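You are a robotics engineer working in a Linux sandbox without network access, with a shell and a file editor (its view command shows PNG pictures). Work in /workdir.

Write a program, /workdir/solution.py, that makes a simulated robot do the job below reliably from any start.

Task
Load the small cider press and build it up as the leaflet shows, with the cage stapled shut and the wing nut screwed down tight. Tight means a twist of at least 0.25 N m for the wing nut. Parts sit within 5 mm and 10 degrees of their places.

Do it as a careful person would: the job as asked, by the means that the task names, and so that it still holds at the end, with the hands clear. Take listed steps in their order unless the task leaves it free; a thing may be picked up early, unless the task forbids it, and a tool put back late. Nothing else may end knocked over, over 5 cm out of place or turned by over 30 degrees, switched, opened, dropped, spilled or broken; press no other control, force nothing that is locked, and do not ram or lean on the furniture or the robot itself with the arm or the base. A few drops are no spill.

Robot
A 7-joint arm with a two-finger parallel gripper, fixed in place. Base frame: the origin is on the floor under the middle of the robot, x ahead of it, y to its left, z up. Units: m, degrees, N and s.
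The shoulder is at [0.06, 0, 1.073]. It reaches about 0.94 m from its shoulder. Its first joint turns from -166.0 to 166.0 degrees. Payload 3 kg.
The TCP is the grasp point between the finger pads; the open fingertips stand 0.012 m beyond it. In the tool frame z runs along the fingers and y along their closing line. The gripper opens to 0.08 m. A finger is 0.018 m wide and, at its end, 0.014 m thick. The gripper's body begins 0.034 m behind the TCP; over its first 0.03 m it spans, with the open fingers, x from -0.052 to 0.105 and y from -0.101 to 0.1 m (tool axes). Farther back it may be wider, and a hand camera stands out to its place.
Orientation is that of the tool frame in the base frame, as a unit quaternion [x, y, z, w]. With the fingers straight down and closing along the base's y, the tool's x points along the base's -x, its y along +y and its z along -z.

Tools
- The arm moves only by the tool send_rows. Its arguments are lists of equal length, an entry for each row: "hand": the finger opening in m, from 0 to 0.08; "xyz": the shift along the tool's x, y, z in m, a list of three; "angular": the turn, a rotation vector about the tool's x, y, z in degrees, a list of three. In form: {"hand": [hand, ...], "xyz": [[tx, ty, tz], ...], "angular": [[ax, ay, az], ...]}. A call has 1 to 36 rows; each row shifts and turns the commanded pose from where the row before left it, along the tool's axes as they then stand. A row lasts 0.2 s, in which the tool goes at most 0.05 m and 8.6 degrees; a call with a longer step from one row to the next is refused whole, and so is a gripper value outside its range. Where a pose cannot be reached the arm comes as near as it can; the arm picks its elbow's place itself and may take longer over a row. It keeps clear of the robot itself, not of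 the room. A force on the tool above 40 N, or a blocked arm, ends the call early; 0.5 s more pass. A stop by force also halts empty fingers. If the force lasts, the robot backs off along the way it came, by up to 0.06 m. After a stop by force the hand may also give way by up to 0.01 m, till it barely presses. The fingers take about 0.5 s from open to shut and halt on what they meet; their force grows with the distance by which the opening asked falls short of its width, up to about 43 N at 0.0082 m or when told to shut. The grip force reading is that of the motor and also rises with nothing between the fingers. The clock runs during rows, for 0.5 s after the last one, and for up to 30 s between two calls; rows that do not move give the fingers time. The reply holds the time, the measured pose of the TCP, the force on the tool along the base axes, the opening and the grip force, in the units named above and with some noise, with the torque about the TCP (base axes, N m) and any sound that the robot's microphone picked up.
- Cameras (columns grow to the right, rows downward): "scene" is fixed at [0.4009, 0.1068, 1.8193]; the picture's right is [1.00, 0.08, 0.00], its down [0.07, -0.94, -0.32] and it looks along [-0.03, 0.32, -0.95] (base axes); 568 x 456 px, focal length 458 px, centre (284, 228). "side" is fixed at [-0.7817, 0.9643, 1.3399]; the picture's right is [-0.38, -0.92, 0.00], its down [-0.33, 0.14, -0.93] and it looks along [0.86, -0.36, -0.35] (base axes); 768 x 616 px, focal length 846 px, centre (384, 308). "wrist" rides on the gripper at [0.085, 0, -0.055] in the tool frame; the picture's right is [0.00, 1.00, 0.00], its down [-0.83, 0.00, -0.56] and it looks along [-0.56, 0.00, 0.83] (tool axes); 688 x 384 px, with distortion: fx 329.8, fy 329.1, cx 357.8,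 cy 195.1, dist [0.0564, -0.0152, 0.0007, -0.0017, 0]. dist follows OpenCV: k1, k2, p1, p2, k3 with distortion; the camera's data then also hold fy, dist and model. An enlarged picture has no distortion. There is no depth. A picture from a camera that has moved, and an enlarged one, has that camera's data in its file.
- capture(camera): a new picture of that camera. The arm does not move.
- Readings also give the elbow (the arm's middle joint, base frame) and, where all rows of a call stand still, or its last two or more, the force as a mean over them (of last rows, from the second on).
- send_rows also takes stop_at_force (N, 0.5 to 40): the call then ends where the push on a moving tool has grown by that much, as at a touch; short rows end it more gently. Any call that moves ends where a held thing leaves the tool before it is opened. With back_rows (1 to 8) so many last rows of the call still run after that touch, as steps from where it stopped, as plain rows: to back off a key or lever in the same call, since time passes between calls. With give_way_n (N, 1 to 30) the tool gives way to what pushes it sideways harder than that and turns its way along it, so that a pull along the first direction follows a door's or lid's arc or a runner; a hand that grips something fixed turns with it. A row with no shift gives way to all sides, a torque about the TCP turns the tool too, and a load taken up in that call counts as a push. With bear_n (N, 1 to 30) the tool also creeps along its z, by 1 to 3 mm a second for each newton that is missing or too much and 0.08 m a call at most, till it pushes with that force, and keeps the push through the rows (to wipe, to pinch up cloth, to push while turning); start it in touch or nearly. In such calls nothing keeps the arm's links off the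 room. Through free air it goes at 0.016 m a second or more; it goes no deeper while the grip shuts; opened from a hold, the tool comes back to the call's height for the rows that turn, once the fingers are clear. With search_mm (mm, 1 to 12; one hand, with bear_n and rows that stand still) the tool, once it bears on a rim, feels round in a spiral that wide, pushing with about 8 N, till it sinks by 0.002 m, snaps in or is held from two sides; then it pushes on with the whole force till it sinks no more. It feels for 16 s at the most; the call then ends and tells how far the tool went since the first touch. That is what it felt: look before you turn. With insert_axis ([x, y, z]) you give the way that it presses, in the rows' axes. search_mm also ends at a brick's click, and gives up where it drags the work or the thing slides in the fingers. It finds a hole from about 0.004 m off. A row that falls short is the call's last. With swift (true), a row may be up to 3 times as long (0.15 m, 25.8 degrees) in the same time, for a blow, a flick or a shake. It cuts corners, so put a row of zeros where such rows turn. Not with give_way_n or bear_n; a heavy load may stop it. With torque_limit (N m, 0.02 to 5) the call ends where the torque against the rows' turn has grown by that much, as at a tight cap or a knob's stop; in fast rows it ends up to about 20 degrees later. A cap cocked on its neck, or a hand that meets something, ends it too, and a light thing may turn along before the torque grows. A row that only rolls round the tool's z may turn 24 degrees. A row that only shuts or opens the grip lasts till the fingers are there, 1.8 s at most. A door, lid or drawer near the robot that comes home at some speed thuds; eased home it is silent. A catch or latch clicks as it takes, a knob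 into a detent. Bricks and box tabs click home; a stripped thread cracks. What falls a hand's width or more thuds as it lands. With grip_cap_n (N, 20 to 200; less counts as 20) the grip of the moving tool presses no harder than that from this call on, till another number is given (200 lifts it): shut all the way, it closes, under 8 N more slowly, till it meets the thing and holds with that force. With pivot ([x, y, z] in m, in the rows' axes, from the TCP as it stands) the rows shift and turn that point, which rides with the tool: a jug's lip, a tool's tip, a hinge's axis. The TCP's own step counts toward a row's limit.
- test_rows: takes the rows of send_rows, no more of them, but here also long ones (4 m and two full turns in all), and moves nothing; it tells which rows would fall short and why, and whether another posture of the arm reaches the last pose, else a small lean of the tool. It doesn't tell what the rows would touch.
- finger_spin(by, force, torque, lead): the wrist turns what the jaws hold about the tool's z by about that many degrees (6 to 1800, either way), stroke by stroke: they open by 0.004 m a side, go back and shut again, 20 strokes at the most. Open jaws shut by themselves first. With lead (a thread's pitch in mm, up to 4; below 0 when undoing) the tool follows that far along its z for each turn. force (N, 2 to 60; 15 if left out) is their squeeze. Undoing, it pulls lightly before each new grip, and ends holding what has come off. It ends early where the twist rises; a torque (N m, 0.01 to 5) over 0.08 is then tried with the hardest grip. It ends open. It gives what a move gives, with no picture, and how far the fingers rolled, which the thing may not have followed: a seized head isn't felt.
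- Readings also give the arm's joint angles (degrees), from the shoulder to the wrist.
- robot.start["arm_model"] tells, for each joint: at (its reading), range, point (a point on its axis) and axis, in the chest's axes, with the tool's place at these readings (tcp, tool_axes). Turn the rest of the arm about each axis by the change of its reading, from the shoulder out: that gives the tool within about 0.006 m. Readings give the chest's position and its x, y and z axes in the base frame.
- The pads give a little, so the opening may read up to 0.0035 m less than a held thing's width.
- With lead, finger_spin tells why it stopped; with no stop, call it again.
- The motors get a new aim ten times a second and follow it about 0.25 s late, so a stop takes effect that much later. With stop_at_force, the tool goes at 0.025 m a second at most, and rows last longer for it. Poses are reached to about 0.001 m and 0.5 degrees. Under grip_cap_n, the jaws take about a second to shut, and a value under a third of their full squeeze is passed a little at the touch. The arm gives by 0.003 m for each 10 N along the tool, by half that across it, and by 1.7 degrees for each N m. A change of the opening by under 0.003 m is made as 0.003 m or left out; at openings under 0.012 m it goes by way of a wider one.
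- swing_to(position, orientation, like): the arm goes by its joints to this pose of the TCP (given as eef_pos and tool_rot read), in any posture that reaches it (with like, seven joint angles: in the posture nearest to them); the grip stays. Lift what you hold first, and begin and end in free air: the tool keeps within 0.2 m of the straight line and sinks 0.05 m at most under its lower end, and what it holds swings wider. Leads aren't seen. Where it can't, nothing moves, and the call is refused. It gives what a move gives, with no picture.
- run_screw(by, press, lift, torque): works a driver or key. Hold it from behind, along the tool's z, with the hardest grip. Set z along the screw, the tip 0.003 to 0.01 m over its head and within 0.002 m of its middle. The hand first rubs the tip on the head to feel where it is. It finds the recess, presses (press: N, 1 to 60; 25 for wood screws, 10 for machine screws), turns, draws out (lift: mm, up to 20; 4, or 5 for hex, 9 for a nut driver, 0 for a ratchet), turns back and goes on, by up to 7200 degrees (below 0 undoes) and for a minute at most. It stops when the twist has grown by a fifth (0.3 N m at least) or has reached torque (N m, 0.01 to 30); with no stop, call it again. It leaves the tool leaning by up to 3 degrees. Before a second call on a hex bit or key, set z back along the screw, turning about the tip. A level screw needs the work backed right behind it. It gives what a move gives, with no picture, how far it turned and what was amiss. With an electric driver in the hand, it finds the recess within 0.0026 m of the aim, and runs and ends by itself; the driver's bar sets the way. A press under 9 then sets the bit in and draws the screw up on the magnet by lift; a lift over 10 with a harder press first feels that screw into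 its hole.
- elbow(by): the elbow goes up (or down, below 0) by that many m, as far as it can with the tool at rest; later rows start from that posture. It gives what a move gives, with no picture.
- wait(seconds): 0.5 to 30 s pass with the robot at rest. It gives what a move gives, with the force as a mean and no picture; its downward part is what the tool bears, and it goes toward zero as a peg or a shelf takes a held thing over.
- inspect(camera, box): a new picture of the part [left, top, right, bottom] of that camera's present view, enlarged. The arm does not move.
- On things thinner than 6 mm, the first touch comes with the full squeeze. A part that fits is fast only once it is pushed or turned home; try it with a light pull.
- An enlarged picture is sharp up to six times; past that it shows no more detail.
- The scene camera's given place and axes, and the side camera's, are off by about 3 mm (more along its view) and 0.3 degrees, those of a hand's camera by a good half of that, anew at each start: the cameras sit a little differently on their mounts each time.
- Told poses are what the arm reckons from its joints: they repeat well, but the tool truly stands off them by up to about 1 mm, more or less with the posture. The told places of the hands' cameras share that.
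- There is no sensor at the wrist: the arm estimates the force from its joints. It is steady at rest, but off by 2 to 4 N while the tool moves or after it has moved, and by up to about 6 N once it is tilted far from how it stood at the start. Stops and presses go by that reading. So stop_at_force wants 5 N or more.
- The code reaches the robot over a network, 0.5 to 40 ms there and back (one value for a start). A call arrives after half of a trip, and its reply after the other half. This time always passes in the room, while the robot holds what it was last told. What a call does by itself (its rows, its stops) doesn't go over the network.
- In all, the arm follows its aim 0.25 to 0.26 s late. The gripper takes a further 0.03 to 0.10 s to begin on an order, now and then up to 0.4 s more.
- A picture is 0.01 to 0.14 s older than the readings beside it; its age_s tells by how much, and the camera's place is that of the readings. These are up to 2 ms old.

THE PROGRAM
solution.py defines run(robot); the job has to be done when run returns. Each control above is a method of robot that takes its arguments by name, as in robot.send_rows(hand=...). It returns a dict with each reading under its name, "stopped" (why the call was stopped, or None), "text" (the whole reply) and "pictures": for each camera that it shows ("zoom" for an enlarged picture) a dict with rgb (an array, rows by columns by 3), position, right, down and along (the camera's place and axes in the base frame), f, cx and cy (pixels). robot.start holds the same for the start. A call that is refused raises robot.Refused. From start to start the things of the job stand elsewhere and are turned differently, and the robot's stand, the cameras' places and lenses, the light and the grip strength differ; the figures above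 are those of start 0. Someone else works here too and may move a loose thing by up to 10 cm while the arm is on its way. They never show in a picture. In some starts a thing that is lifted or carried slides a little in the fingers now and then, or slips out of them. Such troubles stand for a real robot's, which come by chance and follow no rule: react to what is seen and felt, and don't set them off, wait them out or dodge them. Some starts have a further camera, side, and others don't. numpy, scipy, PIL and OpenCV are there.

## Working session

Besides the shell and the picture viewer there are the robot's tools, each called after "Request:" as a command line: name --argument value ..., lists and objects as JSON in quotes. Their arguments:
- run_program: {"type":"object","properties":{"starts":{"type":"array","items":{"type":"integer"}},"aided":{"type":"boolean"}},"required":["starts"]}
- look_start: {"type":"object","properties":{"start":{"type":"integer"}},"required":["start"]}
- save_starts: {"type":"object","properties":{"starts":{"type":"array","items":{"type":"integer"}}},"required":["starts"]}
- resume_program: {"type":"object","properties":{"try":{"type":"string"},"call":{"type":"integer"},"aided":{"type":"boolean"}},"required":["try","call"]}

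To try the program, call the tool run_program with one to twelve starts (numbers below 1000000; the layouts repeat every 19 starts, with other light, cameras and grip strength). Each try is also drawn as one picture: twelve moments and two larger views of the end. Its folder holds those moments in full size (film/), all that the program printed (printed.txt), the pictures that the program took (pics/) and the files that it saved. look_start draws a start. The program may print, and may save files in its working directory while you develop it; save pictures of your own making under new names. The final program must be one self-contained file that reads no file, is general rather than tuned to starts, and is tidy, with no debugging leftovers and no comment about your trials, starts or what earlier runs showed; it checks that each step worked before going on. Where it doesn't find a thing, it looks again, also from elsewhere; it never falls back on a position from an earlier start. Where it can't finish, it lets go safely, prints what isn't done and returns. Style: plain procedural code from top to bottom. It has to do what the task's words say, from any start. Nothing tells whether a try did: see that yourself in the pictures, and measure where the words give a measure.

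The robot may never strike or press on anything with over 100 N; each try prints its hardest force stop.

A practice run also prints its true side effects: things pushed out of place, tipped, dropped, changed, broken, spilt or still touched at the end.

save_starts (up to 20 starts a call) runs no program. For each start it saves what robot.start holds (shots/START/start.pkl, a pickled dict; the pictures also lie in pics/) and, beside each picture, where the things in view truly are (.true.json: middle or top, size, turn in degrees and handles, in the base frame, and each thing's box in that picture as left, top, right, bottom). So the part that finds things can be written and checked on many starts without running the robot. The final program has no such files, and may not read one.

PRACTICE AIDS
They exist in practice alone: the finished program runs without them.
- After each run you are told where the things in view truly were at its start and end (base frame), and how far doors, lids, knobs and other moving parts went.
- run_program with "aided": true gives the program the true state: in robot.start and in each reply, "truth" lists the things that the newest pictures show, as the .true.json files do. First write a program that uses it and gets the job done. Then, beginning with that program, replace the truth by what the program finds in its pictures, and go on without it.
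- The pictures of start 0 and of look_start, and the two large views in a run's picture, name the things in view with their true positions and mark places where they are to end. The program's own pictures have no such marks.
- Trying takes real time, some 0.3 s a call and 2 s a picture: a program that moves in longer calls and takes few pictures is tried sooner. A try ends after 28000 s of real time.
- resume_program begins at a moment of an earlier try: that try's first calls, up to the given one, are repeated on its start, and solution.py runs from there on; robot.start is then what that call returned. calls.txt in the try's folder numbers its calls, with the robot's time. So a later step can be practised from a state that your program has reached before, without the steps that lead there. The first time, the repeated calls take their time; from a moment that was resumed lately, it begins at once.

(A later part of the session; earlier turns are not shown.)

Request:
run_program --starts '[183,184,185,186,187,188,189,190,191,192,193,194]'

```text
start 183: the program ran to its end; ended at 609 s after 398 calls; force stops 0; side effects: none; picture: runs/101_start183/film.png
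truly, at the start (base frame, m): pulp bundle middle [0.246, 0.452, 0.771], turned 155.0 degrees; cage half middle [0.342, 0.731, 0.786], turned -149.0 degrees; cage staple middle [0.111, 0.734, 0.767], turned -7.0 degrees; half-moon board middle [0.409, 0.616, 0.758], turned 134.0 degrees; press block middle [0.155, 0.53, 0.75], turned -61.0 degrees; pulp bundle middle [0.505, 0.288, 0.771], turned 97.0 degrees; cage half middle [0.714, 0.392, 0.786], turned 96.0 degrees; cage staple middle [0.118, 0.789, 0.767], turned -7.0 degrees; half-moon board middle [0.744, 0.101, 0.758], turned -152.0 degrees; press block middle [0.569, 0.339, 0.75], turned 41.0 degrees; pressure plate middle [0.577, 0.101, 0.75], turned -138.0 degrees; wing nut middle [0.624, 0.21, 0.755], turned -88.0 degrees
truly, at the end (base frame, m): pulp bundle middle [0.402, 0.473, 0.815], turned 134.0 degrees; cage half middle [0.448, 0.52, 0.83], turned -44.0 degrees; cage staple middle [0.478, 0.441, 0.871], turned 135.0 degrees; half-moon board middle [0.445, 0.517, 0.864], turned -44.0 degrees; press block middle [0.438, 0.482, 0.888], turned -44.0 degrees; pulp bundle middle [0.446, 0.517, 0.815], turned -44.0 degrees; cage half middle [0.399, 0.47, 0.83], turned 135.0 degrees; cage staple middle [0.37, 0.547, 0.871], turned -45.0 degrees; half-moon board middle [0.402, 0.473, 0.864], turned 135.0 degrees; press block middle [0.41, 0.508, 0.888], turned 136.0 degrees; pressure plate middle [0.425, 0.495, 0.908], turned -133.0 degrees; wing nut middle [0.424, 0.495, 0.934], turned -94.0 degrees
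The press is built up and the wing nut is tight.

start 184: the program ran to its end; ended at 581 s after 374 calls; force stops 0; side effects: none; picture: runs/101_start184/film.png
truly, at the start (base frame, m): pulp bundle middle [0.187, 0.453, 0.771], turned -153.0 degrees; cage half middle [0.475, 0.581, 0.786], turned 167.0 degrees; cage staple middle [0.209, 0.668, 0.767], turned -28.0 degrees; half-moon board middle [0.265, 0.564, 0.758], turned 82.0 degrees; press block middle [0.039, 0.604, 0.75], turned -94.0 degrees; pulp bundle middle [0.237, 0.384, 0.771], turned 43.0 degrees; cage half middle [0.591, 0.437, 0.786], turned -156.0 degrees; cage staple middle [0.235, 0.718, 0.767], turned -28.0 degrees; half-moon board middle [0.394, 0.282, 0.758], turned 105.0 degrees; press block middle [0.613, 0.206, 0.75], turned -65.0 degrees; pressure plate middle [0.625, 0.034, 0.75], turned 119.0 degrees; wing nut middle [0.444, 0.131, 0.755], turned 124.0 degrees
truly, at the end (base frame, m): pulp bundle middle [0.367, 0.438, 0.815], turned 134.0 degrees; cage half middle [0.365, 0.435, 0.83], turned 135.0 degrees; cage staple middle [0.336, 0.514, 0.871], turned -43.0 degrees; half-moon board middle [0.368, 0.438, 0.864], turned 135.0 degrees; press block middle [0.375, 0.473, 0.888], turned -43.0 degrees; pulp bundle middle [0.411, 0.482, 0.815], turned -44.0 degrees; cage half middle [0.414, 0.485, 0.83], turned -45.0 degrees; cage staple middle [0.444, 0.406, 0.871], turned -45.0 degrees; half-moon board middle [0.412, 0.484, 0.864], turned -45.0 degrees; press block middle [0.404, 0.447, 0.888], turned -43.0 degrees; pressure plate middle [0.39, 0.46, 0.908], turned 128.0 degrees; wing nut middle [0.389, 0.46, 0.934], turned 118.0 degrees; staple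 block middle [0.222, 0.693, 0.753], turned -28.0 degrees
The press is built up and the wing nut is tight.

start 185: the program ran to its end; ended at 586 s after 383 calls; force stops 0; side effects: none; picture: runs/101_start185/film.png
truly, at the start (base frame, m): pulp bundle middle [0.225, 0.594, 0.771], turned 52.0 degrees; cage half middle [0.226, 0.738, 0.786], turned -151.0 degrees; cage staple middle [0.091, 0.584, 0.767], turned -36.0 degrees; half-moon board middle [0.0, 0.734, 0.758], turned -7.0 degrees; press block middle [0.212, 0.48, 0.75], turned 114.0 degrees; pulp bundle middle [0.372, 0.34, 0.771], turned -3.0 degrees; cage half middle [0.532, 0.478, 0.786], turned -137.0 degrees; cage staple middle [0.124, 0.63, 0.767], turned -36.0 degrees; half-moon board middle [0.591, 0.309, 0.758], turned -91.0 degrees; press block middle [0.704, 0.363, 0.75], turned -117.0 degrees; pressure plate middle [0.576, 0.1, 0.75], turned -116.0 degrees; wing nut middle [0.651, 0.477, 0.755], turned -159.0 degrees
truly, at the end (base frame, m): pulp bundle middle [0.367, 0.508, 0.815], turned 135.0 degrees; cage half middle [0.364, 0.505, 0.83], turned 135.0 degrees; cage staple middle [0.336, 0.583, 0.871], turned -47.0 degrees; half-moon board middle [0.412, 0.552, 0.864], turned -45.0 degrees; press block middle [0.377, 0.544, 0.888], turned 135.0 degrees; pulp bundle middle [0.411, 0.552, 0.815], turned -44.0 degrees; cage half middle [0.414, 0.555, 0.83], turned -44.0 degrees; cage staple middle [0.443, 0.476, 0.871], turned -46.0 degrees; half-moon board middle [0.369, 0.507, 0.864], turned 135.0 degrees; press block middle [0.404, 0.516, 0.888], turned -44.0 degrees; pressure plate middle [0.39, 0.53, 0.908], turned -110.0 degrees; wing nut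 middle [0.389, 0.53, 0.934], turned 179.0 degrees; staple block middle [0.108, 0.607, 0.753], turned -36.0 degrees; leaflet middle [0.575, 0.765, 0.873], turned -42.0 degrees
The press is built up and the wing nut is tight.

start 186: the program ran to its end; ended at 654 s after 422 calls; force stops 0; side effects: none; picture: runs/101_start186/film.png
truly, at the start (base frame, m): pulp bundle middle [0.165, 0.557, 0.771], turned 38.0 degrees; cage half middle [0.336, 0.6, 0.786], turned -140.0 degrees; cage staple middle [0.14, 0.67, 0.767], turned -15.0 degrees; half-moon board middle [0.401, 0.528, 0.758], turned -139.0 degrees; press block middle [0.012, 0.635, 0.75], turned -66.0 degrees; pulp bundle middle [0.43, 0.219, 0.771], turned 100.0 degrees; cage half middle [0.547, 0.362, 0.786], turned 61.0 degrees; cage staple middle [0.154, 0.724, 0.767], turned -15.0 degrees; half-moon board middle [0.568, 0.17, 0.758], turned 52.0 degrees; press block middle [0.63, 0.05, 0.75], turned 25.0 degrees; pressure plate middle [0.808, 0.202, 0.75], turned 64.0 degrees; wing nut middle [0.682, 0.21, 0.755], turned 163.0 degrees
truly, at the end (base frame, m): pulp bundle middle [0.411, 0.411, 0.815], turned -44.0 degrees; cage half middle [0.364, 0.364, 0.83], turned 135.0 degrees; cage staple middle [0.335, 0.443, 0.871], turned -44.0 degrees; half-moon board middle [0.41, 0.412, 0.864], turned -45.0 degrees; press block middle [0.402, 0.377, 0.888], turned -44.0 degrees; pulp bundle middle [0.37, 0.367, 0.815], turned 135.0 degrees; cage half middle [0.414, 0.414, 0.83], turned -46.0 degrees; cage staple middle [0.441, 0.335, 0.871], turned -44.0 degrees; half-moon board middle [0.367, 0.366, 0.864], turned 135.0 degrees; press block middle [0.374, 0.403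, 0.888], turned 137.0 degrees; pressure plate middle [0.388, 0.389, 0.908], turned 78.0 degrees; wing nut middle [0.389, 0.389, 0.934], turned 146.0 degrees
The press is built up and the wing nut is tight.

start 187: the program ran to its end; ended at 675 s after 444 calls; force stops 0; side effects: none; picture: runs/101_start187/film.png
truly, at the start (base frame, m): pulp bundle middle [0.198, 0.59, 0.771], turned 139.0 degrees; cage half middle [0.524, 0.667, 0.786], turned 146.0 degrees; cage staple middle [0.161, 0.693, 0.767], turned -42.0 degrees; half-moon board middle [0.343, 0.77, 0.758], turned -78.0 degrees; press block middle [0.152, 0.832, 0.75], turned -77.0 degrees; pulp bundle middle [0.39, 0.389, 0.771], turned -30.0 degrees; cage half middle [0.738, 0.444, 0.786], turned 95.0 degrees; cage staple middle [0.199, 0.734, 0.767], turned -42.0 degrees; half-moon board middle [0.634, 0.35, 0.758], turned -37.0 degrees; press block middle [0.79, 0.24, 0.75], turned -20.0 degrees; pressure plate middle [0.547, 0.214, 0.75], turned -73.0 degrees; wing nut middle [0.701, 0.219, 0.755], turned -45.0 degrees
truly, at the end (base frame, m): pulp bundle middle [0.473, 0.474, 0.815], turned 135.0 degrees; cage half middle [0.519, 0.52, 0.83], turned -46.0 degrees; cage staple middle [0.441, 0.549, 0.871], turned 137.0 degrees; half-moon board middle [0.472, 0.473, 0.864], turned 135.0 degrees; press block middle [0.509, 0.484, 0.888], turned -44.0 degrees; pulp bundle middle [0.516, 0.517, 0.815], turned -45.0 degrees; cage half middle [0.47, 0.47, 0.83], turned 135.0 degrees; cage staple middle [0.548, 0.441, 0.871], turned -42.0 degrees; half-moon board middle [0.517, 0.518, 0.864], turned -45.0 degrees; press block middle [0.482, 0.51, 0.888], turned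 -45.0 degrees; pressure plate middle [0.495, 0.496, 0.908], turned -67.0 degrees; wing nut middle [0.495, 0.495, 0.934], turned -60.0 degrees
The press is built up and the wing nut is tight.

start 188: the program ran to its end; ended at 646 s after 412 calls; force stops 0; side effects: none; picture: runs/101_start188/film.png
truly, at the start (base frame, m): pulp bundle middle [0.339, 0.514, 0.771], turned -75.0 degrees; cage half middle [0.508, 0.628, 0.786], turned 79.0 degrees; cage staple middle [0.286, 0.661, 0.767], turned -28.0 degrees; half-moon board middle [0.157, 0.747, 0.758], turned 71.0 degrees; press block middle [0.212, 0.609, 0.75], turned 37.0 degrees; pulp bundle middle [0.691, 0.255, 0.771], turned -50.0 degrees; cage half middle [0.897, 0.277, 0.786], turned 36.0 degrees; cage staple middle [0.312, 0.711, 0.767], turned -28.0 degrees; half-moon board middle [0.415, 0.353, 0.758], turned 144.0 degrees; press block middle [0.544, 0.326, 0.75], turned 30.0 degrees; pressure plate middle [0.61, 0.177, 0.75], turned -103.0 degrees; wing nut middle [0.687, 0.431, 0.755], turned 9.0 degrees
truly, at the end (base frame, m): pulp bundle middle [0.508, 0.437, 0.815], turned 135.0 degrees; cage half middle [0.505, 0.436, 0.83], turned 135.0 degrees; cage staple middle [0.584, 0.407, 0.871], turned -42.0 degrees; half-moon board middle [0.552, 0.483, 0.864], turned -45.0 degrees; press block middle [0.516, 0.475, 0.888], turned -44.0 degrees; pulp bundle middle [0.551, 0.482, 0.815], turned -43.0 degrees; cage half middle [0.555, 0.485, 0.83], turned -45.0 degrees; cage staple middle [0.476, 0.514, 0.871], turned -45.0 degrees; half-moon board middle [0.507, 0.439, 0.864], turned 135.0 degrees; press block middle [0.543, 0.448, 0.888], turned 136.0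 degrees; pressure plate middle [0.53, 0.46, 0.908], turned -96.0 degrees; wing nut middle [0.53, 0.46, 0.934], turned 4.0 degrees
The press is built up and the wing nut is tight.

start 189: the program ran to its end; ended at 628 s after 404 calls; force stops 0; side effects: none; picture: runs/101_start189/film.png
truly, at the start (base frame, m): pulp bundle middle [0.266, 0.686, 0.771], turned 64.0 degrees; cage half middle [0.484, 0.685, 0.786], turned -100.0 degrees; cage staple middle [0.116, 0.696, 0.767], turned -45.0 degrees; half-moon board middle [0.27, 0.526, 0.758], turned -7.0 degrees; press block middle [0.263, 0.796, 0.75], turned 128.0 degrees; pulp bundle middle [0.45, 0.364, 0.771], turned 98.0 degrees; cage half middle [0.762, 0.349, 0.786], turned -176.0 degrees; cage staple middle [0.155, 0.736, 0.767], turned -45.0 degrees; half-moon board middle [0.564, 0.295, 0.758], turned 50.0 degrees; press block middle [0.37, 0.321, 0.75], turned -150.0 degrees; pressure plate middle [0.704, 0.135, 0.75], turned -47.0 degrees; wing nut middle [0.507, 0.205, 0.755], turned 139.0 degrees
truly, at the end (base frame, m): pulp bundle middle [0.482, 0.551, 0.815], turned -45.0 degrees; cage half middle [0.485, 0.555, 0.83], turned -44.0 degrees; cage staple middle [0.406, 0.583, 0.871], turned -46.0 degrees; half-moon board middle [0.483, 0.551, 0.864], turned -45.0 degrees; press block middle [0.474, 0.516, 0.888], turned 134.0 degrees; pulp bundle middle [0.438, 0.507, 0.815], turned 135.0 degrees; cage half middle [0.435, 0.505, 0.83], turned 136.0 degrees; cage staple middle [0.515, 0.478, 0.871], turned -48.0 degrees; half-moon board middle [0.438, 0.508, 0.864], turned 135.0 degrees; press block middle [0.447, 0.543, 0.888], turned -47.0 degrees;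 pressure plate middle [0.461, 0.531, 0.908], turned -41.0 degrees; wing nut middle [0.46, 0.53, 0.934], turned 121.0 degrees
The press is built up and the wing nut is tight.

start 190: the program ran to its end; ended at 709 s after 435 calls; force stops 0; side effects: none; picture: runs/101_start190/film.png
truly, at the start (base frame, m): pulp bundle middle [0.225, 0.496, 0.771], turned 134.0 degrees; cage half middle [0.272, 0.8, 0.786], turned 117.0 degrees; cage staple middle [0.042, 0.727, 0.767], turned -15.0 degrees; half-moon board middle [0.251, 0.625, 0.758], turned -130.0 degrees; press block middle [0.144, 0.688, 0.75], turned 43.0 degrees; pulp bundle middle [0.568, 0.146, 0.771], turned -121.0 degrees; cage half middle [0.497, 0.559, 0.786], turned 47.0 degrees; cage staple middle [0.056, 0.781, 0.767], turned -15.0 degrees; half-moon board middle [0.5, 0.422, 0.758], turned -133.0 degrees; press block middle [0.463, 0.234, 0.75], turned 111.0 degrees; pressure plate middle [0.649, 0.433, 0.75], turned 67.0 degrees; wing nut middle [0.601, 0.272, 0.755], turned -73.0 degrees
truly, at the end (base frame, m): pulp bundle middle [0.332, 0.543, 0.815], turned 135.0 degrees; cage half middle [0.329, 0.541, 0.83], turned 135.0 degrees; cage staple middle [0.408, 0.513, 0.871], turned -46.0 degrees; half-moon board middle [0.377, 0.59, 0.864], turned -45.0 degrees; press block middle [0.367, 0.554, 0.888], turned -45.0 degrees; pulp bundle middle [0.376, 0.588, 0.815], turned -45.0 degrees; cage half middle [0.379, 0.591, 0.83], turned -44.0 degrees; cage staple middle [0.3, 0.62, 0.871], turned -45.0 degrees; half-moon board middle [0.331, 0.544, 0.864], turned 135.0 degrees; press block middle [0.34, 0.581, 0.888], turned 135.0 degrees; pressure plate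 middle [0.355, 0.566, 0.908], turned 70.0 degrees; wing nut middle [0.354, 0.566, 0.934], turned -30.0 degrees; leaflet middle [0.597, 0.786, 0.873], turned -53.0 degrees
The press is built up and the wing nut is tight.

start 191: the program ran to its end; ended at 607 s after 371 calls; force stops 0; side effects: none; picture: runs/101_start191/film.png
truly, at the start (base frame, m): pulp bundle middle [0.225, 0.404, 0.771], turned -103.0 degrees; cage half middle [0.422, 0.578, 0.786], turned -115.0 degrees; cage staple middle [0.242, 0.671, 0.767], turned -34.0 degrees; half-moon board middle [0.19, 0.557, 0.758], turned 147.0 degrees; press block middle [0.024, 0.582, 0.75], turned -25.0 degrees; pulp bundle middle [0.622, 0.013, 0.771], turned 94.0 degrees; cage half middle [0.638, 0.357, 0.786], turned 105.0 degrees; cage staple middle [0.274, 0.717, 0.767], turned -34.0 degrees; half-moon board middle [0.383, 0.268, 0.758], turned 79.0 degrees; press block middle [0.818, 0.196, 0.75], turned 74.0 degrees; pressure plate middle [0.438, 0.121, 0.75], turned 20.0 degrees; wing nut middle [0.546, 0.167, 0.755], turned 75.0 degrees
truly, at the end (base frame, m): pulp bundle middle [0.446, 0.446, 0.815], turned -44.0 degrees; cage half middle [0.45, 0.449, 0.83], turned -45.0 degrees; cage staple middle [0.371, 0.478, 0.871], turned -46.0 degrees; half-moon board middle [0.402, 0.402, 0.864], turned 135.0 degrees; press block middle [0.413, 0.439, 0.888], turned -45.0 degrees; pulp bundle middle [0.403, 0.403, 0.815], turned 135.0 degrees; cage half middle [0.4, 0.399, 0.83], turned 135.0 degrees; cage staple middle [0.478, 0.372, 0.871], turned -46.0 degrees; half-moon board middle [0.448, 0.447, 0.864], turned -45.0 degrees; press block middle [0.438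, 0.41, 0.888], turned 135.0 degrees; pressure plate middle [0.425, 0.425, 0.908], turned 27.0 degrees; wing nut middle [0.424, 0.424, 0.934], turned 60.0 degrees; staple block middle [0.258, 0.694, 0.753], turned -34.0 degrees
The press is built up and the wing nut is tight.

start 192: the program ran to its end; ended at 736 s after 463 calls; force stops 0; side effects: none; picture: runs/101_start192/film.png
truly, at the start (base frame, m): pulp bundle middle [0.92, 0.022, 0.771], turned -30.0 degrees; cage half middle [0.729, -0.381, 0.786], turned -39.0 degrees; cage staple middle [0.847, -0.078, 0.767], turned -136.0 degrees; half-moon board middle [0.691, -0.155, 0.758], turned -2.0 degrees; press block middle [0.755, -0.026, 0.75], turned 40.0 degrees; pulp bundle middle [0.338, -0.57, 0.771], turned 134.0 degrees; cage half middle [0.565, -0.533, 0.786], turned -31.0 degrees; cage staple middle [0.886, -0.118, 0.767], turned -136.0 degrees; half-moon board middle [0.414, -0.446, 0.758], turned -4.0 degrees; press block middle [0.428, -0.205, 0.75], turned 117.0 degrees; pressure plate middle [0.207, -0.603, 0.75], turned 154.0 degrees; wing nut middle [0.395, -0.317, 0.755], turned -174.0 degrees
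truly, at the end (base frame, m): pulp bundle middle [0.587, -0.377, 0.815], turned -135.0 degrees; cage half middle [0.589, -0.379, 0.83], turned -134.0 degrees; cage staple middle [0.512, -0.408, 0.871], turned -138.0 degrees; half-moon board middle [0.543, -0.331, 0.864], turned 45.0 degrees; press block middle [0.554, -0.369, 0.888], turned 44.0 degrees; pulp bundle middle [0.544, -0.332, 0.815], turned 45.0 degrees; cage half middle [0.541, -0.329, 0.83], turned 46.0 degrees; cage staple middle [0.618, -0.299, 0.871], turned 40.0 degrees; half-moon board middle [0.588, -0.377, 0.864], turned -135.0 degrees; press block middle [0.58, -0.34, 0.888], turned 45.0 degrees; pressure plate middle [0.566, -0.353, 0.908], turned 167.0 degrees; wing nut middle [0.566, -0.354, 0.934], turned 120.0 degrees
The press is built up and the wing nut is tight.

start 193: the program ran to its end; ended at 588 s after 385 calls; force stops 0; side effects: none; picture: runs/101_start193/film.png
truly, at the start (base frame, m): pulp bundle middle [0.399, 0.218, 0.771], turned -14.0 degrees; cage half middle [0.47, 0.591, 0.786], turned 173.0 degrees; cage staple middle [0.22, 0.505, 0.767], turned -32.0 degrees; half-moon board middle [0.354, 0.74, 0.758], turned -59.0 degrees; press block middle [0.116, 0.565, 0.75], turned 39.0 degrees; pulp bundle middle [0.607, 0.145, 0.771], turned -115.0 degrees; cage half middle [0.762, 0.28, 0.786], turned -123.0 degrees; cage staple middle [0.25, 0.552, 0.767], turned -32.0 degrees; half-moon board middle [0.627, 0.447, 0.758], turned -2.0 degrees; press block middle [0.57, 0.275, 0.75], turned -169.0 degrees; pressure plate middle [0.794, 0.136, 0.75], turned 83.0 degrees; wing nut middle [0.66, 0.049, 0.755], turned -6.0 degrees
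truly, at the end (base frame, m): pulp bundle middle [0.481, 0.41, 0.815], turned -44.0 degrees; cage half middle [0.436, 0.364, 0.83], turned 135.0 degrees; cage staple middle [0.406, 0.442, 0.871], turned -45.0 degrees; half-moon board middle [0.483, 0.412, 0.864], turned -45.0 degrees; press block middle [0.475, 0.375, 0.888], turned -45.0 degrees; pulp bundle middle [0.439, 0.368, 0.815], turned 135.0 degrees; cage half middle [0.485, 0.412, 0.83], turned -45.0 degrees; cage staple middle [0.514, 0.334, 0.871], turned -45.0 degrees; half-moon board middle [0.439, 0.367, 0.864], turned 135.0 degrees; press block middle [0.448, 0.403, 0.888], turned -45.0 degrees; pressure plate middle [0.46, 0.39, 0.908], turned 99.0 degrees; wing nut middle [0.46, 0.389, 0.934], turned -33.0 degrees; staple block middle [0.235, 0.529, 0.753], turned -32.0 degrees
The press is built up and the wing nut is tight.

start 194: the program ran to its end; ended at 646 s after 420 calls; force stops 0; side effects: none; picture: runs/101_start194/film.png
truly, at the start (base frame, m): pulp bundle middle [0.036, 0.595, 0.771], turned 132.0 degrees; cage half middle [0.337, 0.651, 0.786], turned 148.0 degrees; cage staple middle [0.163, 0.577, 0.767], turned -25.0 degrees; half-moon board middle [0.449, 0.558, 0.758], turned 62.0 degrees; press block middle [0.209, 0.454, 0.75], turned -78.0 degrees; pulp bundle middle [0.328, 0.292, 0.771], turned 115.0 degrees; cage half middle [0.596, 0.353, 0.786], turned 127.0 degrees; cage staple middle [0.187, 0.628, 0.767], turned -25.0 degrees; half-moon board middle [0.639, 0.017, 0.758], turned -154.0 degrees; press block middle [0.481, 0.167, 0.75], turned 177.0 degrees; pressure plate middle [0.748, 0.075, 0.75], turned 44.0 degrees; wing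 nut middle [0.713, 0.234, 0.755], turned 108.0 degrees
truly, at the end (base frame, m): pulp bundle middle [0.402, 0.402, 0.815], turned 135.0 degrees; cage half middle [0.4, 0.399, 0.83], turned 135.0 degrees; cage staple middle [0.371, 0.477, 0.871], turned -46.0 degrees; half-moon board middle [0.448, 0.446, 0.864], turned -45.0 degrees; press block middle [0.412, 0.438, 0.888], turned -45.0 degrees; pulp bundle middle [0.445, 0.444, 0.815], turned -45.0 degrees; cage half middle [0.45, 0.448, 0.83], turned -45.0 degrees; cage staple middle [0.478, 0.37, 0.871], turned -46.0 degrees; half-moon board middle [0.402, 0.402, 0.864], turned 135.0 degrees; press block middle [0.44, 0.411, 0.888], turned 135.0 degrees; pressure plate middle [0.425, 0.424, 0.908], turned 50.0 degrees; wing nut middle [0.424, 0.424, 0.934], turned 119.0 degrees; staple block middle [0.175, 0.602, 0.753], turned -25.0 degrees; leaflet middle [0.624, 0.7, 0.873], turned -44.0 degrees
The press is built up and the wing nut is tight.
```

```bash
cd /workdir && cat > dev/m101.py <<'EOF'
E = {
183:".402 .473 .815 134;.448 .52 .83 -44;.478 .441 .871 135;.445 .517 .864 -44;.438 .482 .888 -44;.446 .517 .815 -44;.399 .47 .83 135;.37 .547 .871 -45;.402 .473 .864 135;.41 .508 .888 136;.425 .495 .908 0;.424 .495 .934 0",
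184:".367 .438 .815 134;.365 .435 .83 135;.336 .514 .871 -43;.368 .438 .864 135;.375 .473 .888 -43;.411 .482 .815 -44;.414 .485 .83 -45;.444 .406 .871 -45;.412 .484 .864 -45;.404 .447 .888 -43;.39 .46 .908 0;.389 .46 .934 0",
185:".367 .508 .815 135;.364 .505 .83 135;.336 .583 .871 -47;.412 .552 .864 -45;.377 .544 .888 135;.411 .552 .815 -44;.414 .555 .83 -44;.443 .476 .871 -46;.369 .507 .864 135;.404 .516 .888 -44;.39 .53 .908 0;.389 .53 .934 0",
186:".411 .411 .815 -44;.364 .364 .83 135;.335 .443 .871 -44;.41 .412 .864 -45;.402 .377 .888 -44;.37 .367 .815 135;.414 .414 .83 -46;.441 .335 .871 -44;.367 .366 .864 135;.374 .403 .888 137;.388 .389 .908 0;.389 .389 .934 0",
187:".473 .474 .815 135;.519 .52 .83 -46;.441 .549 .871 137;.472 .473 .864 135;.509 .484 .888 -44;.516 .517 .815 -45;.47 .47 .83 135;.548 .441 .871 -42;.517 .518 .864 -45;.482 .51 .888 -45;.495 .496 .908 0;.495 .495 .934 0",
188:".508 .437 .815 135;.505 .436 .83 135;.584 .407 .871 -42;.552 .483 .864 -45;.516 .475 .888 -44;.551 .482 .815 -43;.555 .485 .83 -45;.476 .514 .871 -45;.507 .439 .864 135;.543 .448 .888 136;.53 .46 .908 0;.53 .46 .934 0",
189:".482 .551 .815 -45;.485 .555 .83 -44;.406 .583 .871 -46;.483 .551 .864 -45;.474 .516 .888 134;.438 .507 .815 135;.435 .505 .83 136;.515 .478 .871 -48;.438 .508 .864 135;.447 .543 .888 -47;.461 .531 .908 0;.46 .53 .934 0",
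190:".332 .543 .815 135;.329 .541 .83 135;.408 .513 .871 -46;.377 .59 .864 -45;.367 .554 .888 -45;.376 .588 .815 -45;.379 .591 .83 -44;.3 .62 .871 -45;.331 .544 .864 135;.34 .581 .888 135;.355 .566 .908 0;.354 .566 .934 0",
191:".446 .446 .815 -44;.45 .449 .83 -45;.371 .478 .871 -46;.402 .402 .864 135;.413 .439 .888 -45;.403 .403 .815 135;.4 .399 .83 135;.478 .372 .871 -46;.448 .447 .864 -45;.438 .41 .888 135;.425 .425 .908 0;.424 .424 .934 0",
192:".587 -.377 .815 -135;.589 -.379 .83 -134;.512 -.408 .871 -138;.543 -.331 .864 45;.554 -.369 .888 44;.544 -.332 .815 45;.541 -.329 .83 46;.618 -.299 .871 40;.588 -.377 .864 -135;.58 -.34 .888 45;.566 -.353 .908 0;.566 -.354 .934 0",
193:".481 .41 .815 -44;.436 .364 .83 135;.406 .442 .871 -45;.483 .412 .864 -45;.475 .375 .888 -45;.439 .368 .815 135;.485 .412 .83 -45;.514 .334 .871 -45;.439 .367 .864 135;.448 .403 .888 -45;.46 .39 .908 0;.46 .389 .934 0",
194:".402 .402 .815 135;.4 .399 .83 135;.371 .477 .871 -46;.448 .446 .864 -45;.412 .438 .888 -45;.445 .444 .815 -45;.45 .448 .83 -45;.478 .37 .871 -46;.402 .402 .864 135;.44 .411 .888 135;.425 .424 .908 0;.424 .424 .934 0"}
exec('import numpy as np\nK='+open('/workdir/dev/m84.py').read().split('\nK=')[1])
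EOF
python3 dev/m101.py; sed -n 1,400p runs/101_start192/calls.txt | cut -c1-160 | sed -n '1,6p;395,400p'; cat dev/t79.py
```

```text
183 worst 1.8 mm (staple), 1 deg
184 worst 2.3 mm (board), 2 deg
185 worst 2.2 mm (board), 2 deg
186 worst 2.9 mm (bundle), 2 deg
187 worst 2.6 mm (block), 3 deg
188 worst 1.6 mm (block), 3 deg
189 worst 2.1 mm (staple), 3 deg
190 worst 2.3 mm (board), 1 deg
191 worst 2.9 mm (block), 1 deg
192 worst 2.1 mm (staple), 5 deg
193 worst 1.6 mm (block), 1 deg
194 worst 2.5 mm (block), 1 deg
1 2.7 s send_rows
2 3.7 s swing_to
3 4.7 s swing_to
4 5.6 s swing_to
5 7.8 s send_rows
6 8.8 s swing_to
395 634.5 s inspect
396 637.3 s send_rows
397 638.5 s send_rows
398 641.4 s send_rows
399 643.2 s send_rows
400 643.2 s inspect
# search-like looks (camera high up) in the middle of a final-build run
import sys,glob,json,numpy as np
for s in range(int(sys.argv[2]),int(sys.argv[3])+1):
    d=f'/workdir/runs/{sys.argv[1]}_start{s}'
    calls=[l.split() for l in open(d+'/calls.txt')]
    ins=[int(c[0]) for c in calls if c[3]=='inspect']
    fs=sorted(glob.glob(d+'/pics/*_zoom.json'))
    out=[]
    for c,f in zip(ins,fs):
        j=json.load(open(f)); p=np.array(j['position']); a=np.array(j['along'])
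        out.append((c,p,a))
    print(s,len(calls),len(ins),len(fs))
    print('   ',' '.join(f"{c}:{p[2]:.2f}" for c,p,a in out))
```

View /workdir/runs/101_start192/film.png

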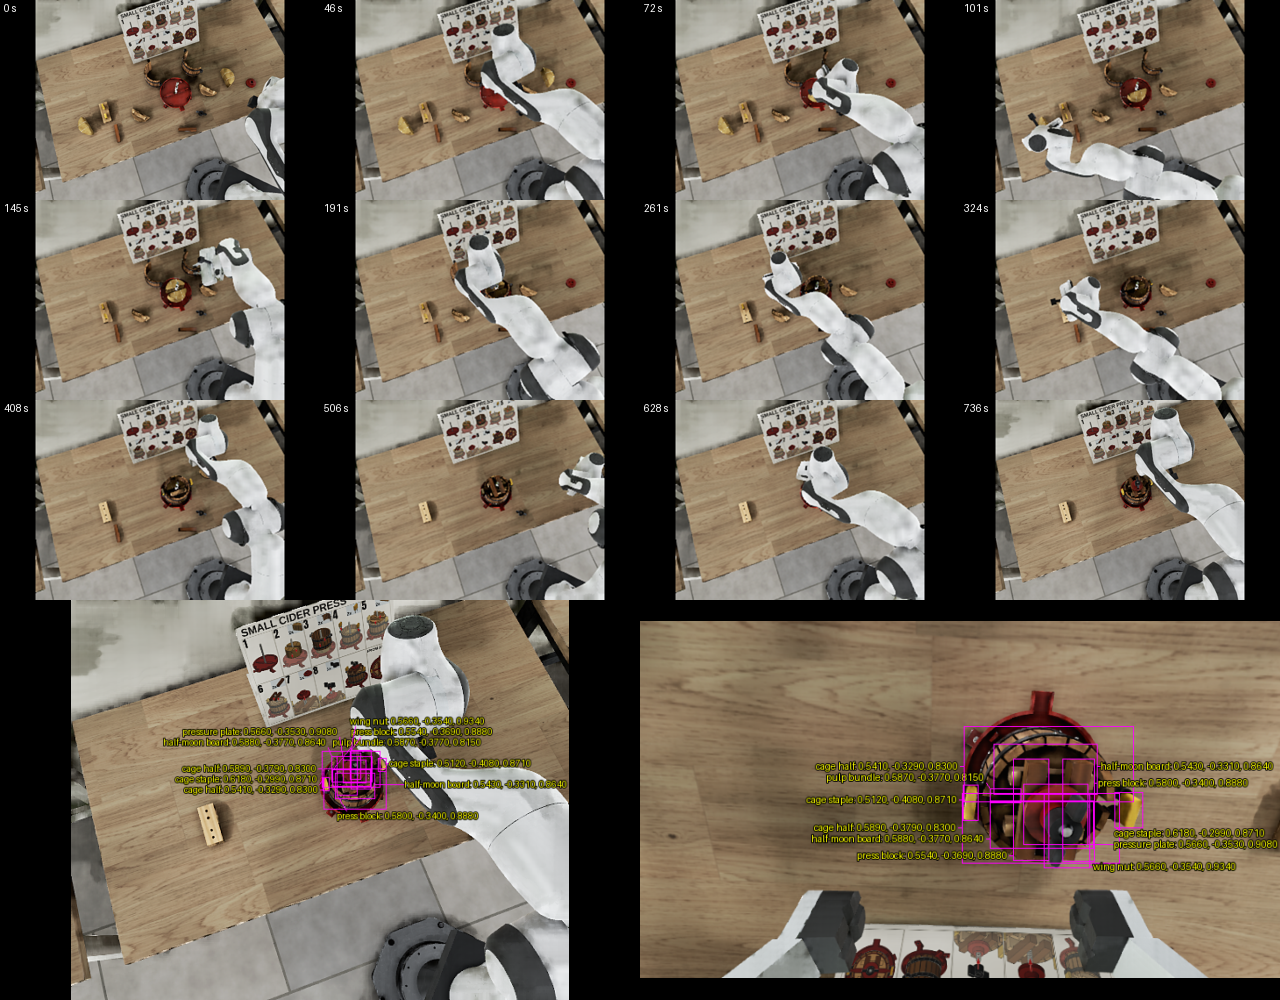

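```bash
cd /workdir && cat dev/t80.py; python3 dev/t79.py 101 183 194 | sed -E 's/ [0-9]+:(1\.[89][0-9]|2\.[0-9]+)//g; s/( [0-9]+:(0\.99|1\.00)){6,}/ .../' | cut -c1-800
```

```text
# t80.py RUN_start:call,call ... : small contact sheet of chosen pictures of final-build runs
import sys,glob,json,cv2,numpy as np
ims=[]
for a in sys.argv[1:]:
    r,cs=a.split(':'); d='/workdir/runs/'+r
    calls=[l.split() for l in open(d+'/calls.txt')]
    m=dict(zip([int(c[0]) for c in calls if c[3]=='inspect'],sorted(glob.glob(d+'/pics/*_zoom.png'))))
    for c in map(int,cs.split(',')):
        im=cv2.resize(cv2.imread(m[c]),(360,202),interpolation=cv2.INTER_AREA)
        cv2.putText(im,f"{r[-3:]} {c}",(4,16),0,0.55,(0,255,255),2); ims.append(im)
while len(ims)%4: ims.append(ims[0]*0)
cv2.imwrite('/workdir/a.png',np.vstack([np.hstack(ims[i:i+4]) for i in range(0,len(ims),4)]))
183 398 88 88
    24:1.13 26:1.13 28:1.13 31:0.94 33:0.90 37:0.91 39:0.95 47:0.99 50:0.94 52:0.90 58:0.91 60:0.95 67:0.99 70:1.00 72:0.95 78:0.96 80:1.00 87:1.04 92:0.87 94:0.83 98:0.84 110:0.87 119:0.92 124:0.91 126:0.86 132:0.87 134:0.97 142:1.01 145:0.92 147:0.88 153:0.88 155:0.98 162:1.02 167:0.92 169:0.88 175:0.88 177:1.00 185:1.02 190:0.93 192:0.89 196:0.89 201:1.01 206:1.00 212:1.03 217:0.90 219:0.86 223:0.86 225:0.98 233:1.03 236:0.88 238:0.84 244:0.85 248:0.97 254:1.02 260:0.90 262:0.86 266:0.86 270:1.05 276:1.06 279:0.88 281:0.84 287:0.84 291:1.02 ... 395:1.15 397:1.15
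184 374 87 87
    25:1.13 27:1.13 29:1.13 32:0.94 34:0.90 40:0.91 42:0.94 48:0.98 51:0.94 53:0.90 59:0.91 61:0.94 68:0.99 71:1.00 73:0.95 78:0.96 80:0.99 89:1.04 98:0.87 100:0.83 106:0.84 110:0.87 117:0.92 120:0.91 122:0.86 127:0.87 131:0.97 137:1.01 140:0.92 142:0.88 148:0.88 150:0.98 158:1.02 161:0.92 163:0.88 169:0.88 171:1.00 177:1.02 180:0.92 182:0.88 186:0.88 188:1.00 196:1.02 201:0.88 203:0.84 209:0.85 211:0.97 219:1.02 225:0.88 227:0.84 233:0.85 235:0.97 242:1.02 247:0.89 249:0.85 253:0.85 255:1.03 262:1.05 265:0.90 267:0.86 273:0.87 275:1.04 ... 371:1.15 373:1.15
185 383 91 91
    20:1.13 22:1.13 24:1.13 27:0.94 29:0.90 33:0.91 35:0.94 43:0.98 48:0.94 50:0.90 55:0.91 57:0.94 63:0.99 66:1.00 68:0.95 73:0.96 75:0.99 82:1.04 87:0.87 89:0.83 93:0.84 95:0.87 103:0.92 106:0.91 108:0.86 114:0.87 118:0.97 124:1.01 129:0.92 131:0.88 136:0.88 138:0.98 144:1.02 148:0.92 150:0.88 154:0.88 156:1.00 164:1.03 167:0.92 169:0.88 174:0.88 179:1.04 182:0.92 184:0.88 190:0.88 192:1.00 199:1.02 202:0.90 204:0.85 210:0.86 212:0.98 219:1.03 224:0.88 226:0.84 231:0.85 235:0.97 241:1.02 246:0.90 248:0.86 253:0.86 257:1.05 265:1.06 271:0.88 273:0.84 278:0.84 280:1.02 ... 380:1.15 382:1.15
186 422 98 98
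    21:1.13 23:1.13 25:1.13 30:0.94 32:0.90 37:0.91 41:0.95 47:0.99 50:0.95 52:0.91 57:0.91 59:0.95 67:0.99 73:1.00 75:0.95 80:0.96 ... 116:0.95 124:1.00 127:1.00 129:0.95 135:0.96 137:0.99 146:1.04 149:0.99 151:0.95 157:0.96 159:0.99 166:1.04 172:0.91 174:0.86 178:0.87 180:0.97 188:1.01 191:0.92 193:0.88 198:0.88 200:0.98 208:1.02 214:0.92 216:0.88 220:0.88 222:1.00 229:1.03 234:0.92 236:0.88 240:0.88 242:1.00 248:1.03 251:0.88 253:0.84 258:0.85 260:0.97 267:1.02 270:0.89 272:0.84 278:0.85 280:0.97 288:1.02 291:0.89 293:0.85 297:0.85 299:1.03 306:1.05 310:0.88 312:0.84 318:0.84 320:1.02 331:1.00 337:1.00 344:1.00 349:1.00 355:1.00 360:1.00 367:0.99 372:0.99 379:0.99 385:0.99 390:0.99 397:0.99 403:0.99 415:0.99 419:1.15 421:1.15
187 444 102 102
    23:1.13 25:1.13 29:1.13 33:0.94 35:0.90 40:0.91 42:0.94 49:0.98 52:0.94 54:0.90 59:0.91 61:0.94 67:0.98 71:1.00 73:0.95 79:0.96 81:0.99 89:1.04 94:0.95 96:0.91 101:0.91 103:0.90 110:0.95 115:0.99 117:0.95 121:0.96 124:0.99 132:1.04 138:0.91 140:0.86 146:0.87 148:0.97 155:1.00 158:0.91 160:0.86 165:0.87 170:0.97 176:1.01 181:0.92 183:0.88 187:0.88 189:1.00 197:1.02 200:0.88 202:0.84 207:0.85 211:0.84 218:0.88 221:0.92 223:0.88 228:0.88 233:1.00 239:1.02 242:0.88 244:0.84 250:0.85 252:0.97 260:1.02 265:0.93 267:0.88 273:0.89 276:0.88 282:0.93 286:0.89 288:0.84 294:0.85 296:0.97 303:1.02 308:0.89 310:0.85 314:0.85 316:1.03 324:1.05 327:0.88 329:0.84 335:0.84 337:1.02 ... 441:1.15 443:1.15
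188 412 93 93
    23:1.13 25:1.13 29:1.13 32:0.94 34:0.90 39:0.91 41:0.94 48:0.98 51:0.94 53:0.90 59:0.91 64:0.94 70:0.98 75:1.00 77:0.95 82:0.96 84:0.99 92:1.04 95:0.90 97:0.86 103:0.86 108:0.85 114:0.90 120:1.00 122:0.95 126:0.96 128:0.99 135:1.04 138:0.90 140:0.86 145:0.87 149:0.97 155:1.01 161:0.91 163:0.86 168:0.87 170:0.97 177:1.00 182:0.92 184:0.88 188:0.88 193:1.00 201:1.02 204:0.93 206:0.88 212:0.89 214:1.00 222:1.03 227:0.88 229:0.84 234:0.85 238:0.97 244:1.02 249:0.90 251:0.86 256:0.86 260:0.98 266:1.03 271:0.89 273:0.85 279:0.85 281:1.03 287:1.03 295:1.04 298:0.87 300:0.83 305:0.83 307:1.01 ... 409:1.15 411:1.15
189 404 93 93
    24:1.13 26:1.13 30:1.13 33:0.94 37:0.95 39:0.91 44:0.91 46:0.95 54:0.99 60:0.94 62:0.90 66:0.91 71:0.95 79:0.99 84:1.00 86:0.95 91:0.96 93:0.99 102:1.04 107:0.94 109:0.89 114:0.90 117:0.89 124:0.94 127:0.99 129:0.95 135:0.96 137:0.99 145:1.04 151:0.91 153:0.86 158:0.87 160:0.97 167:1.01 170:0.92 172:0.88 177:0.88 179:0.98 186:1.02 191:0.92 193:0.88 197:0.88 199:1.00 205:1.02 208:0.92 210:0.88 215:0.88 218:1.00 224:1.03 229:0.90 231:0.86 235:0.86 237:0.98 245:1.03 250:0.90 252:0.86 257:0.86 261:0.98 269:1.03 273:0.89 275:0.85 280:0.85 282:1.03 290:1.05 295:0.89 297:0.85 301:0.86 303:1.03 ... 401:1.15 403:1.15
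190 435 97 97
    23:1.13 25:1.13 27:1.13 32:0.94 34:0.90 39:0.91 41:0.95 49:0.99 54:0.94 56:0.90 61:0.91 66:0.94 72:0.98 75:0.99 77:0.95 83:0.96 85:0.99 93:1.04 99:0.95 101:0.91 106:0.91 113:0.90 119:0.95 124:1.00 126:0.95 132:0.96 137:0.99 146:1.04 152:0.91 154:0.86 158:0.87 162:0.97 168:1.01 171:0.92 173:0.88 179:0.88 183:0.98 189:1.02 192:0.92 194:0.88 198:0.88 200:1.00 208:1.02 213:0.94 215:0.90 219:0.91 221:0.89 227:0.94 233:0.92 235:0.88 241:0.88 247:1.00 253:1.02 258:0.88 260:0.84 266:0.85 270:0.97 276:1.02 280:0.90 282:0.86 288:0.86 292:0.98 298:1.03 303:0.89 305:0.85 310:0.85 312:1.03 320:1.05 326:0.88 328:0.84 333:0.84 337:1.02 ... 432:1.15 434:1.15
191 371 86 86
    27:1.13 29:1.13 31:1.13 34:0.94 36:0.90 41:0.91 43:0.94 50:0.98 56:0.94 58:0.90 62:0.91 64:0.94 71:0.99 74:1.00 76:0.95 81:0.96 83:0.99 91:1.04 98:0.87 100:0.83 104:0.84 106:0.88 113:0.92 116:0.91 118:0.86 124:0.87 128:0.97 136:1.01 139:0.92 141:0.88 146:0.88 148:0.98 154:1.02 157:0.92 159:0.88 165:0.88 167:1.00 175:1.03 178:0.92 180:0.88 184:0.88 186:1.00 193:1.02 197:0.88 199:0.84 205:0.85 207:0.97 215:1.02 218:0.88 220:0.84 225:0.85 230:0.97 236:1.02 239:0.90 241:0.86 245:0.86 247:1.05 254:1.06 257:0.89 259:0.85 265:0.86 267:1.03 ... 368:1.15 370:1.15
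192 463 108 108
    26:1.13 28:1.13 30:1.13 33:0.94 35:0.90 41:0.91 43:0.95 51:0.99 58:0.95 60:0.91 65:0.91 70:0.95 76:1.00 79:1.00 81:0.96 87:0.96 89:0.99 97:1.04 103:0.95 110:1.03 113:0.99 115:0.95 120:0.96 122:0.99 130:1.04 133:0.90 135:0.86 141:0.87 146:1.02 149:0.88 151:0.84 157:0.84 159:0.84 168:0.88 171:0.91 173:0.87 178:0.87 180:0.86 189:0.90 192:0.95 194:0.91 200:0.91 204:1.01 210:1.05 213:0.92 215:0.88 221:0.88 223:1.00 230:1.03 233:0.92 235:0.88 241:0.88 248:1.04 251:0.92 253:0.88 257:0.88 259:1.00 265:1.02 268:0.88 270:0.84 275:0.85 277:0.97 283:1.02 286:0.91 288:0.87 293:0.88 295:1.00 303:1.05 306:0.89 308:0.85 314:0.85 318:1.03 324:1.04 327:0.89 329:0.85 334:0.86 339:1.04 342:0.92 344:0.88 349:0.92 351:0.88 357:0.89 359:0.94 ... 460:1.15 462:1.15
193 385 88 88
    17:1.13 24:1.13 26:1.13 29:0.94 31:0.90 37:0.91 39:0.95 46:0.99 49:0.94 51:0.90 56:0.91 58:0.95 66:0.99 71:1.00 73:0.95 79:0.96 81:1.00 88:1.00 96:1.04 101:1.00 103:0.95 107:0.96 109:0.99 117:1.04 124:0.91 126:0.86 130:0.87 132:0.97 140:1.01 143:0.92 145:0.88 150:0.88 152:0.98 160:1.02 165:0.92 167:0.88 171:0.88 173:1.00 181:1.03 184:0.92 186:0.88 192:0.88 194:1.00 200:1.02 206:0.89 208:0.84 214:0.85 218:0.97 224:1.02 229:0.90 231:0.85 237:0.86 241:0.98 247:1.03 252:0.89 254:0.85 259:0.85 261:1.03 269:1.05 272:0.88 274:0.84 280:0.84 282:1.02 ... 382:1.15 384:1.15
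194 420 97 97
    21:1.13 23:1.13 25:1.13 31:0.94 33:0.90 39:0.91 41:0.94 49:0.99 52:0.95 54:0.91 59:0.94 61:0.90 66:0.91 68:0.95 75:0.98 78:1.00 80:0.96 85:0.96 87:1.00 96:1.04 99:0.99 101:0.95 107:0.96 110:0.99 116:0.99 121:0.99 127:0.99 135:1.04 141:0.91 143:0.86 149:0.87 151:0.97 157:1.01 160:0.92 162:0.88 168:0.88 172:0.98 178:1.02 183:0.92 185:0.88 189:0.88 195:1.04 198:0.92 200:0.88 206:0.88 208:1.00 214:1.03 219:0.92 221:0.88 225:0.88 227:1.00 232:1.00 240:1.02 243:0.90 245:0.85 250:0.86 252:0.98 260:1.04 263:0.91 265:0.86 271:0.87 273:0.99 280:1.04 284:0.89 286:0.85 290:0.85 292:1.03 299:1.05 305:0.88 307:0.84 313:0.84 315:1.02 ... 417:1.15 419:1.15
```

```bash
cd /workdir && python3 dev/t80.py 101_start185:174,179 101_start194:189,195 101_start192:103,110,141,146,241,248,334,339 099_start173:102,110,178,184,282,287 099_start174:98,103,182,194 099_start175:303,310 099_start176:300,306 099_start177:101,109
```

```text
(no output)
```

View /workdir/a.png

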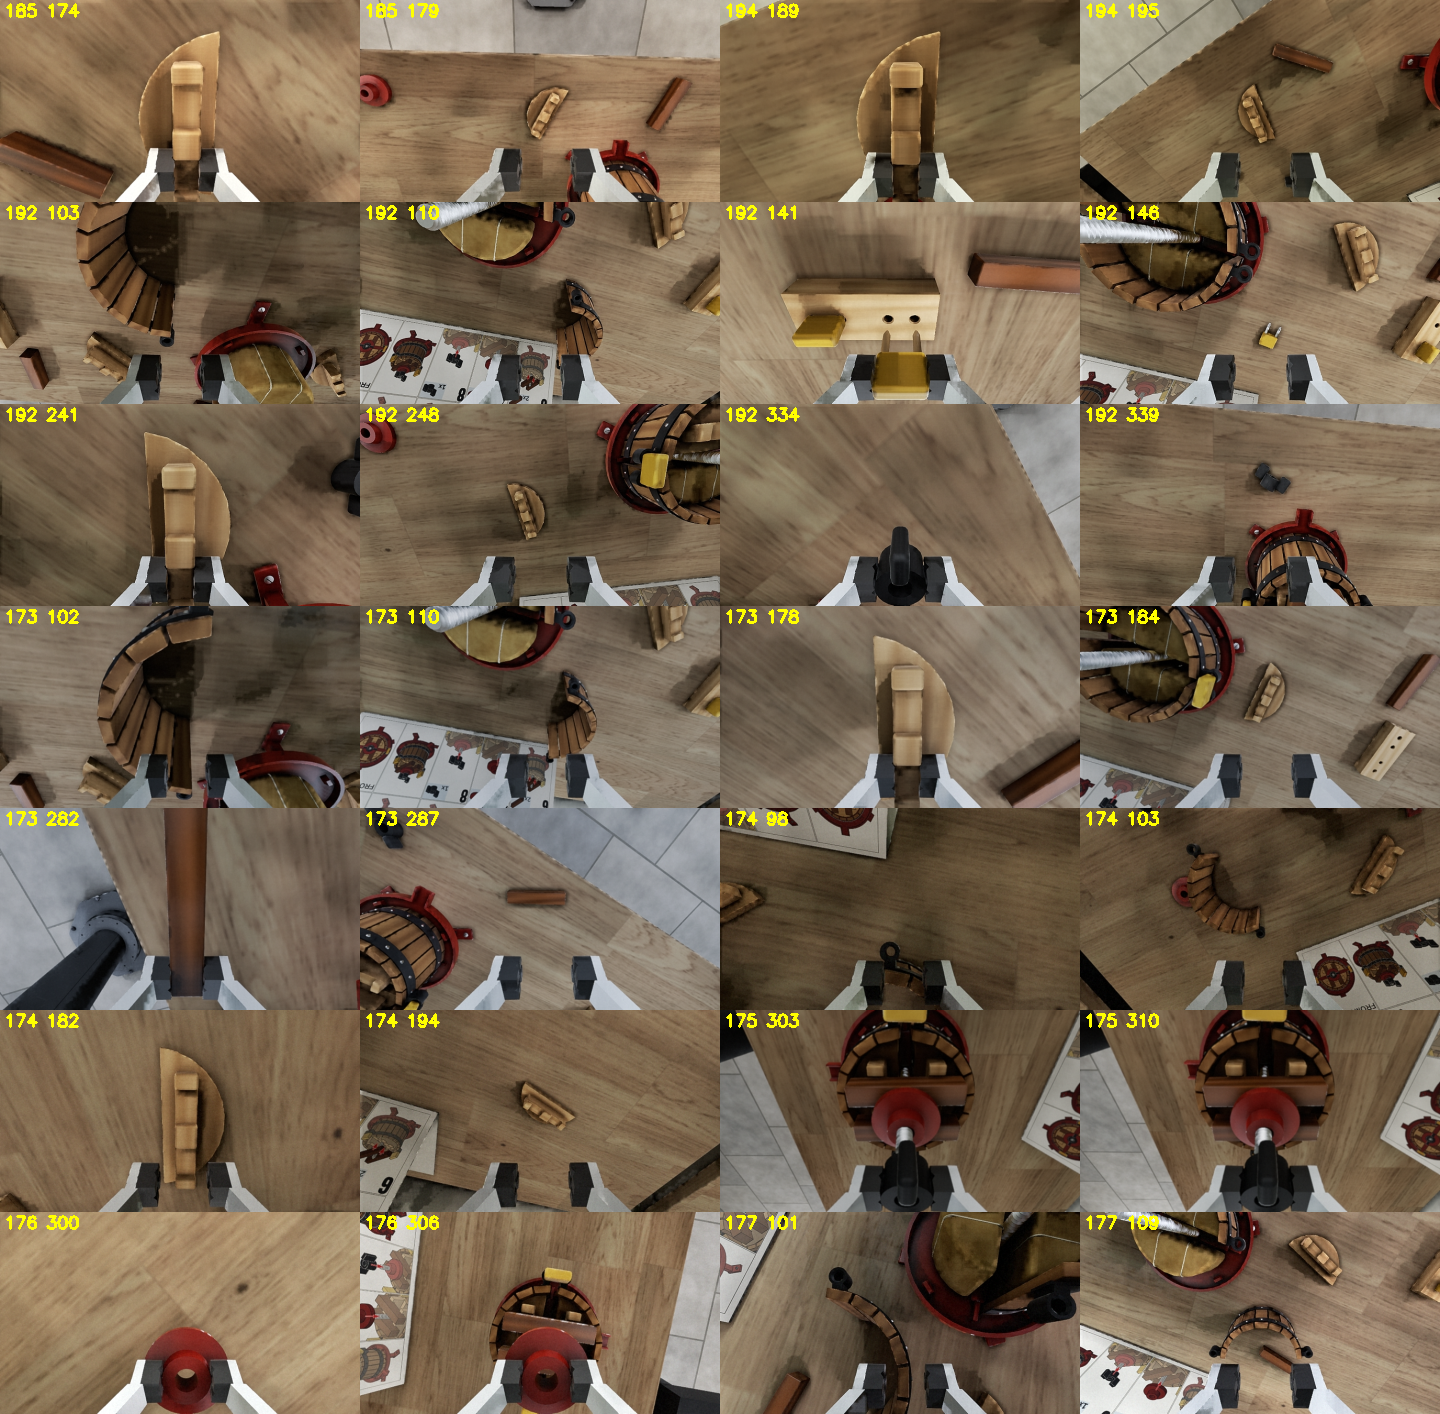

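```bash
cd /workdir && python3 dev/t80.py 099_start178:101,107,116,121,139,148,165,177 099_start179:178,188,324,330 099_start181:98,105,183,188,239,244,278,281 099_start181:345,358,393,398 099_start171:246,253 099_start182:33,40 099_start177:217,224,252,266
```

```text
(no output)
```

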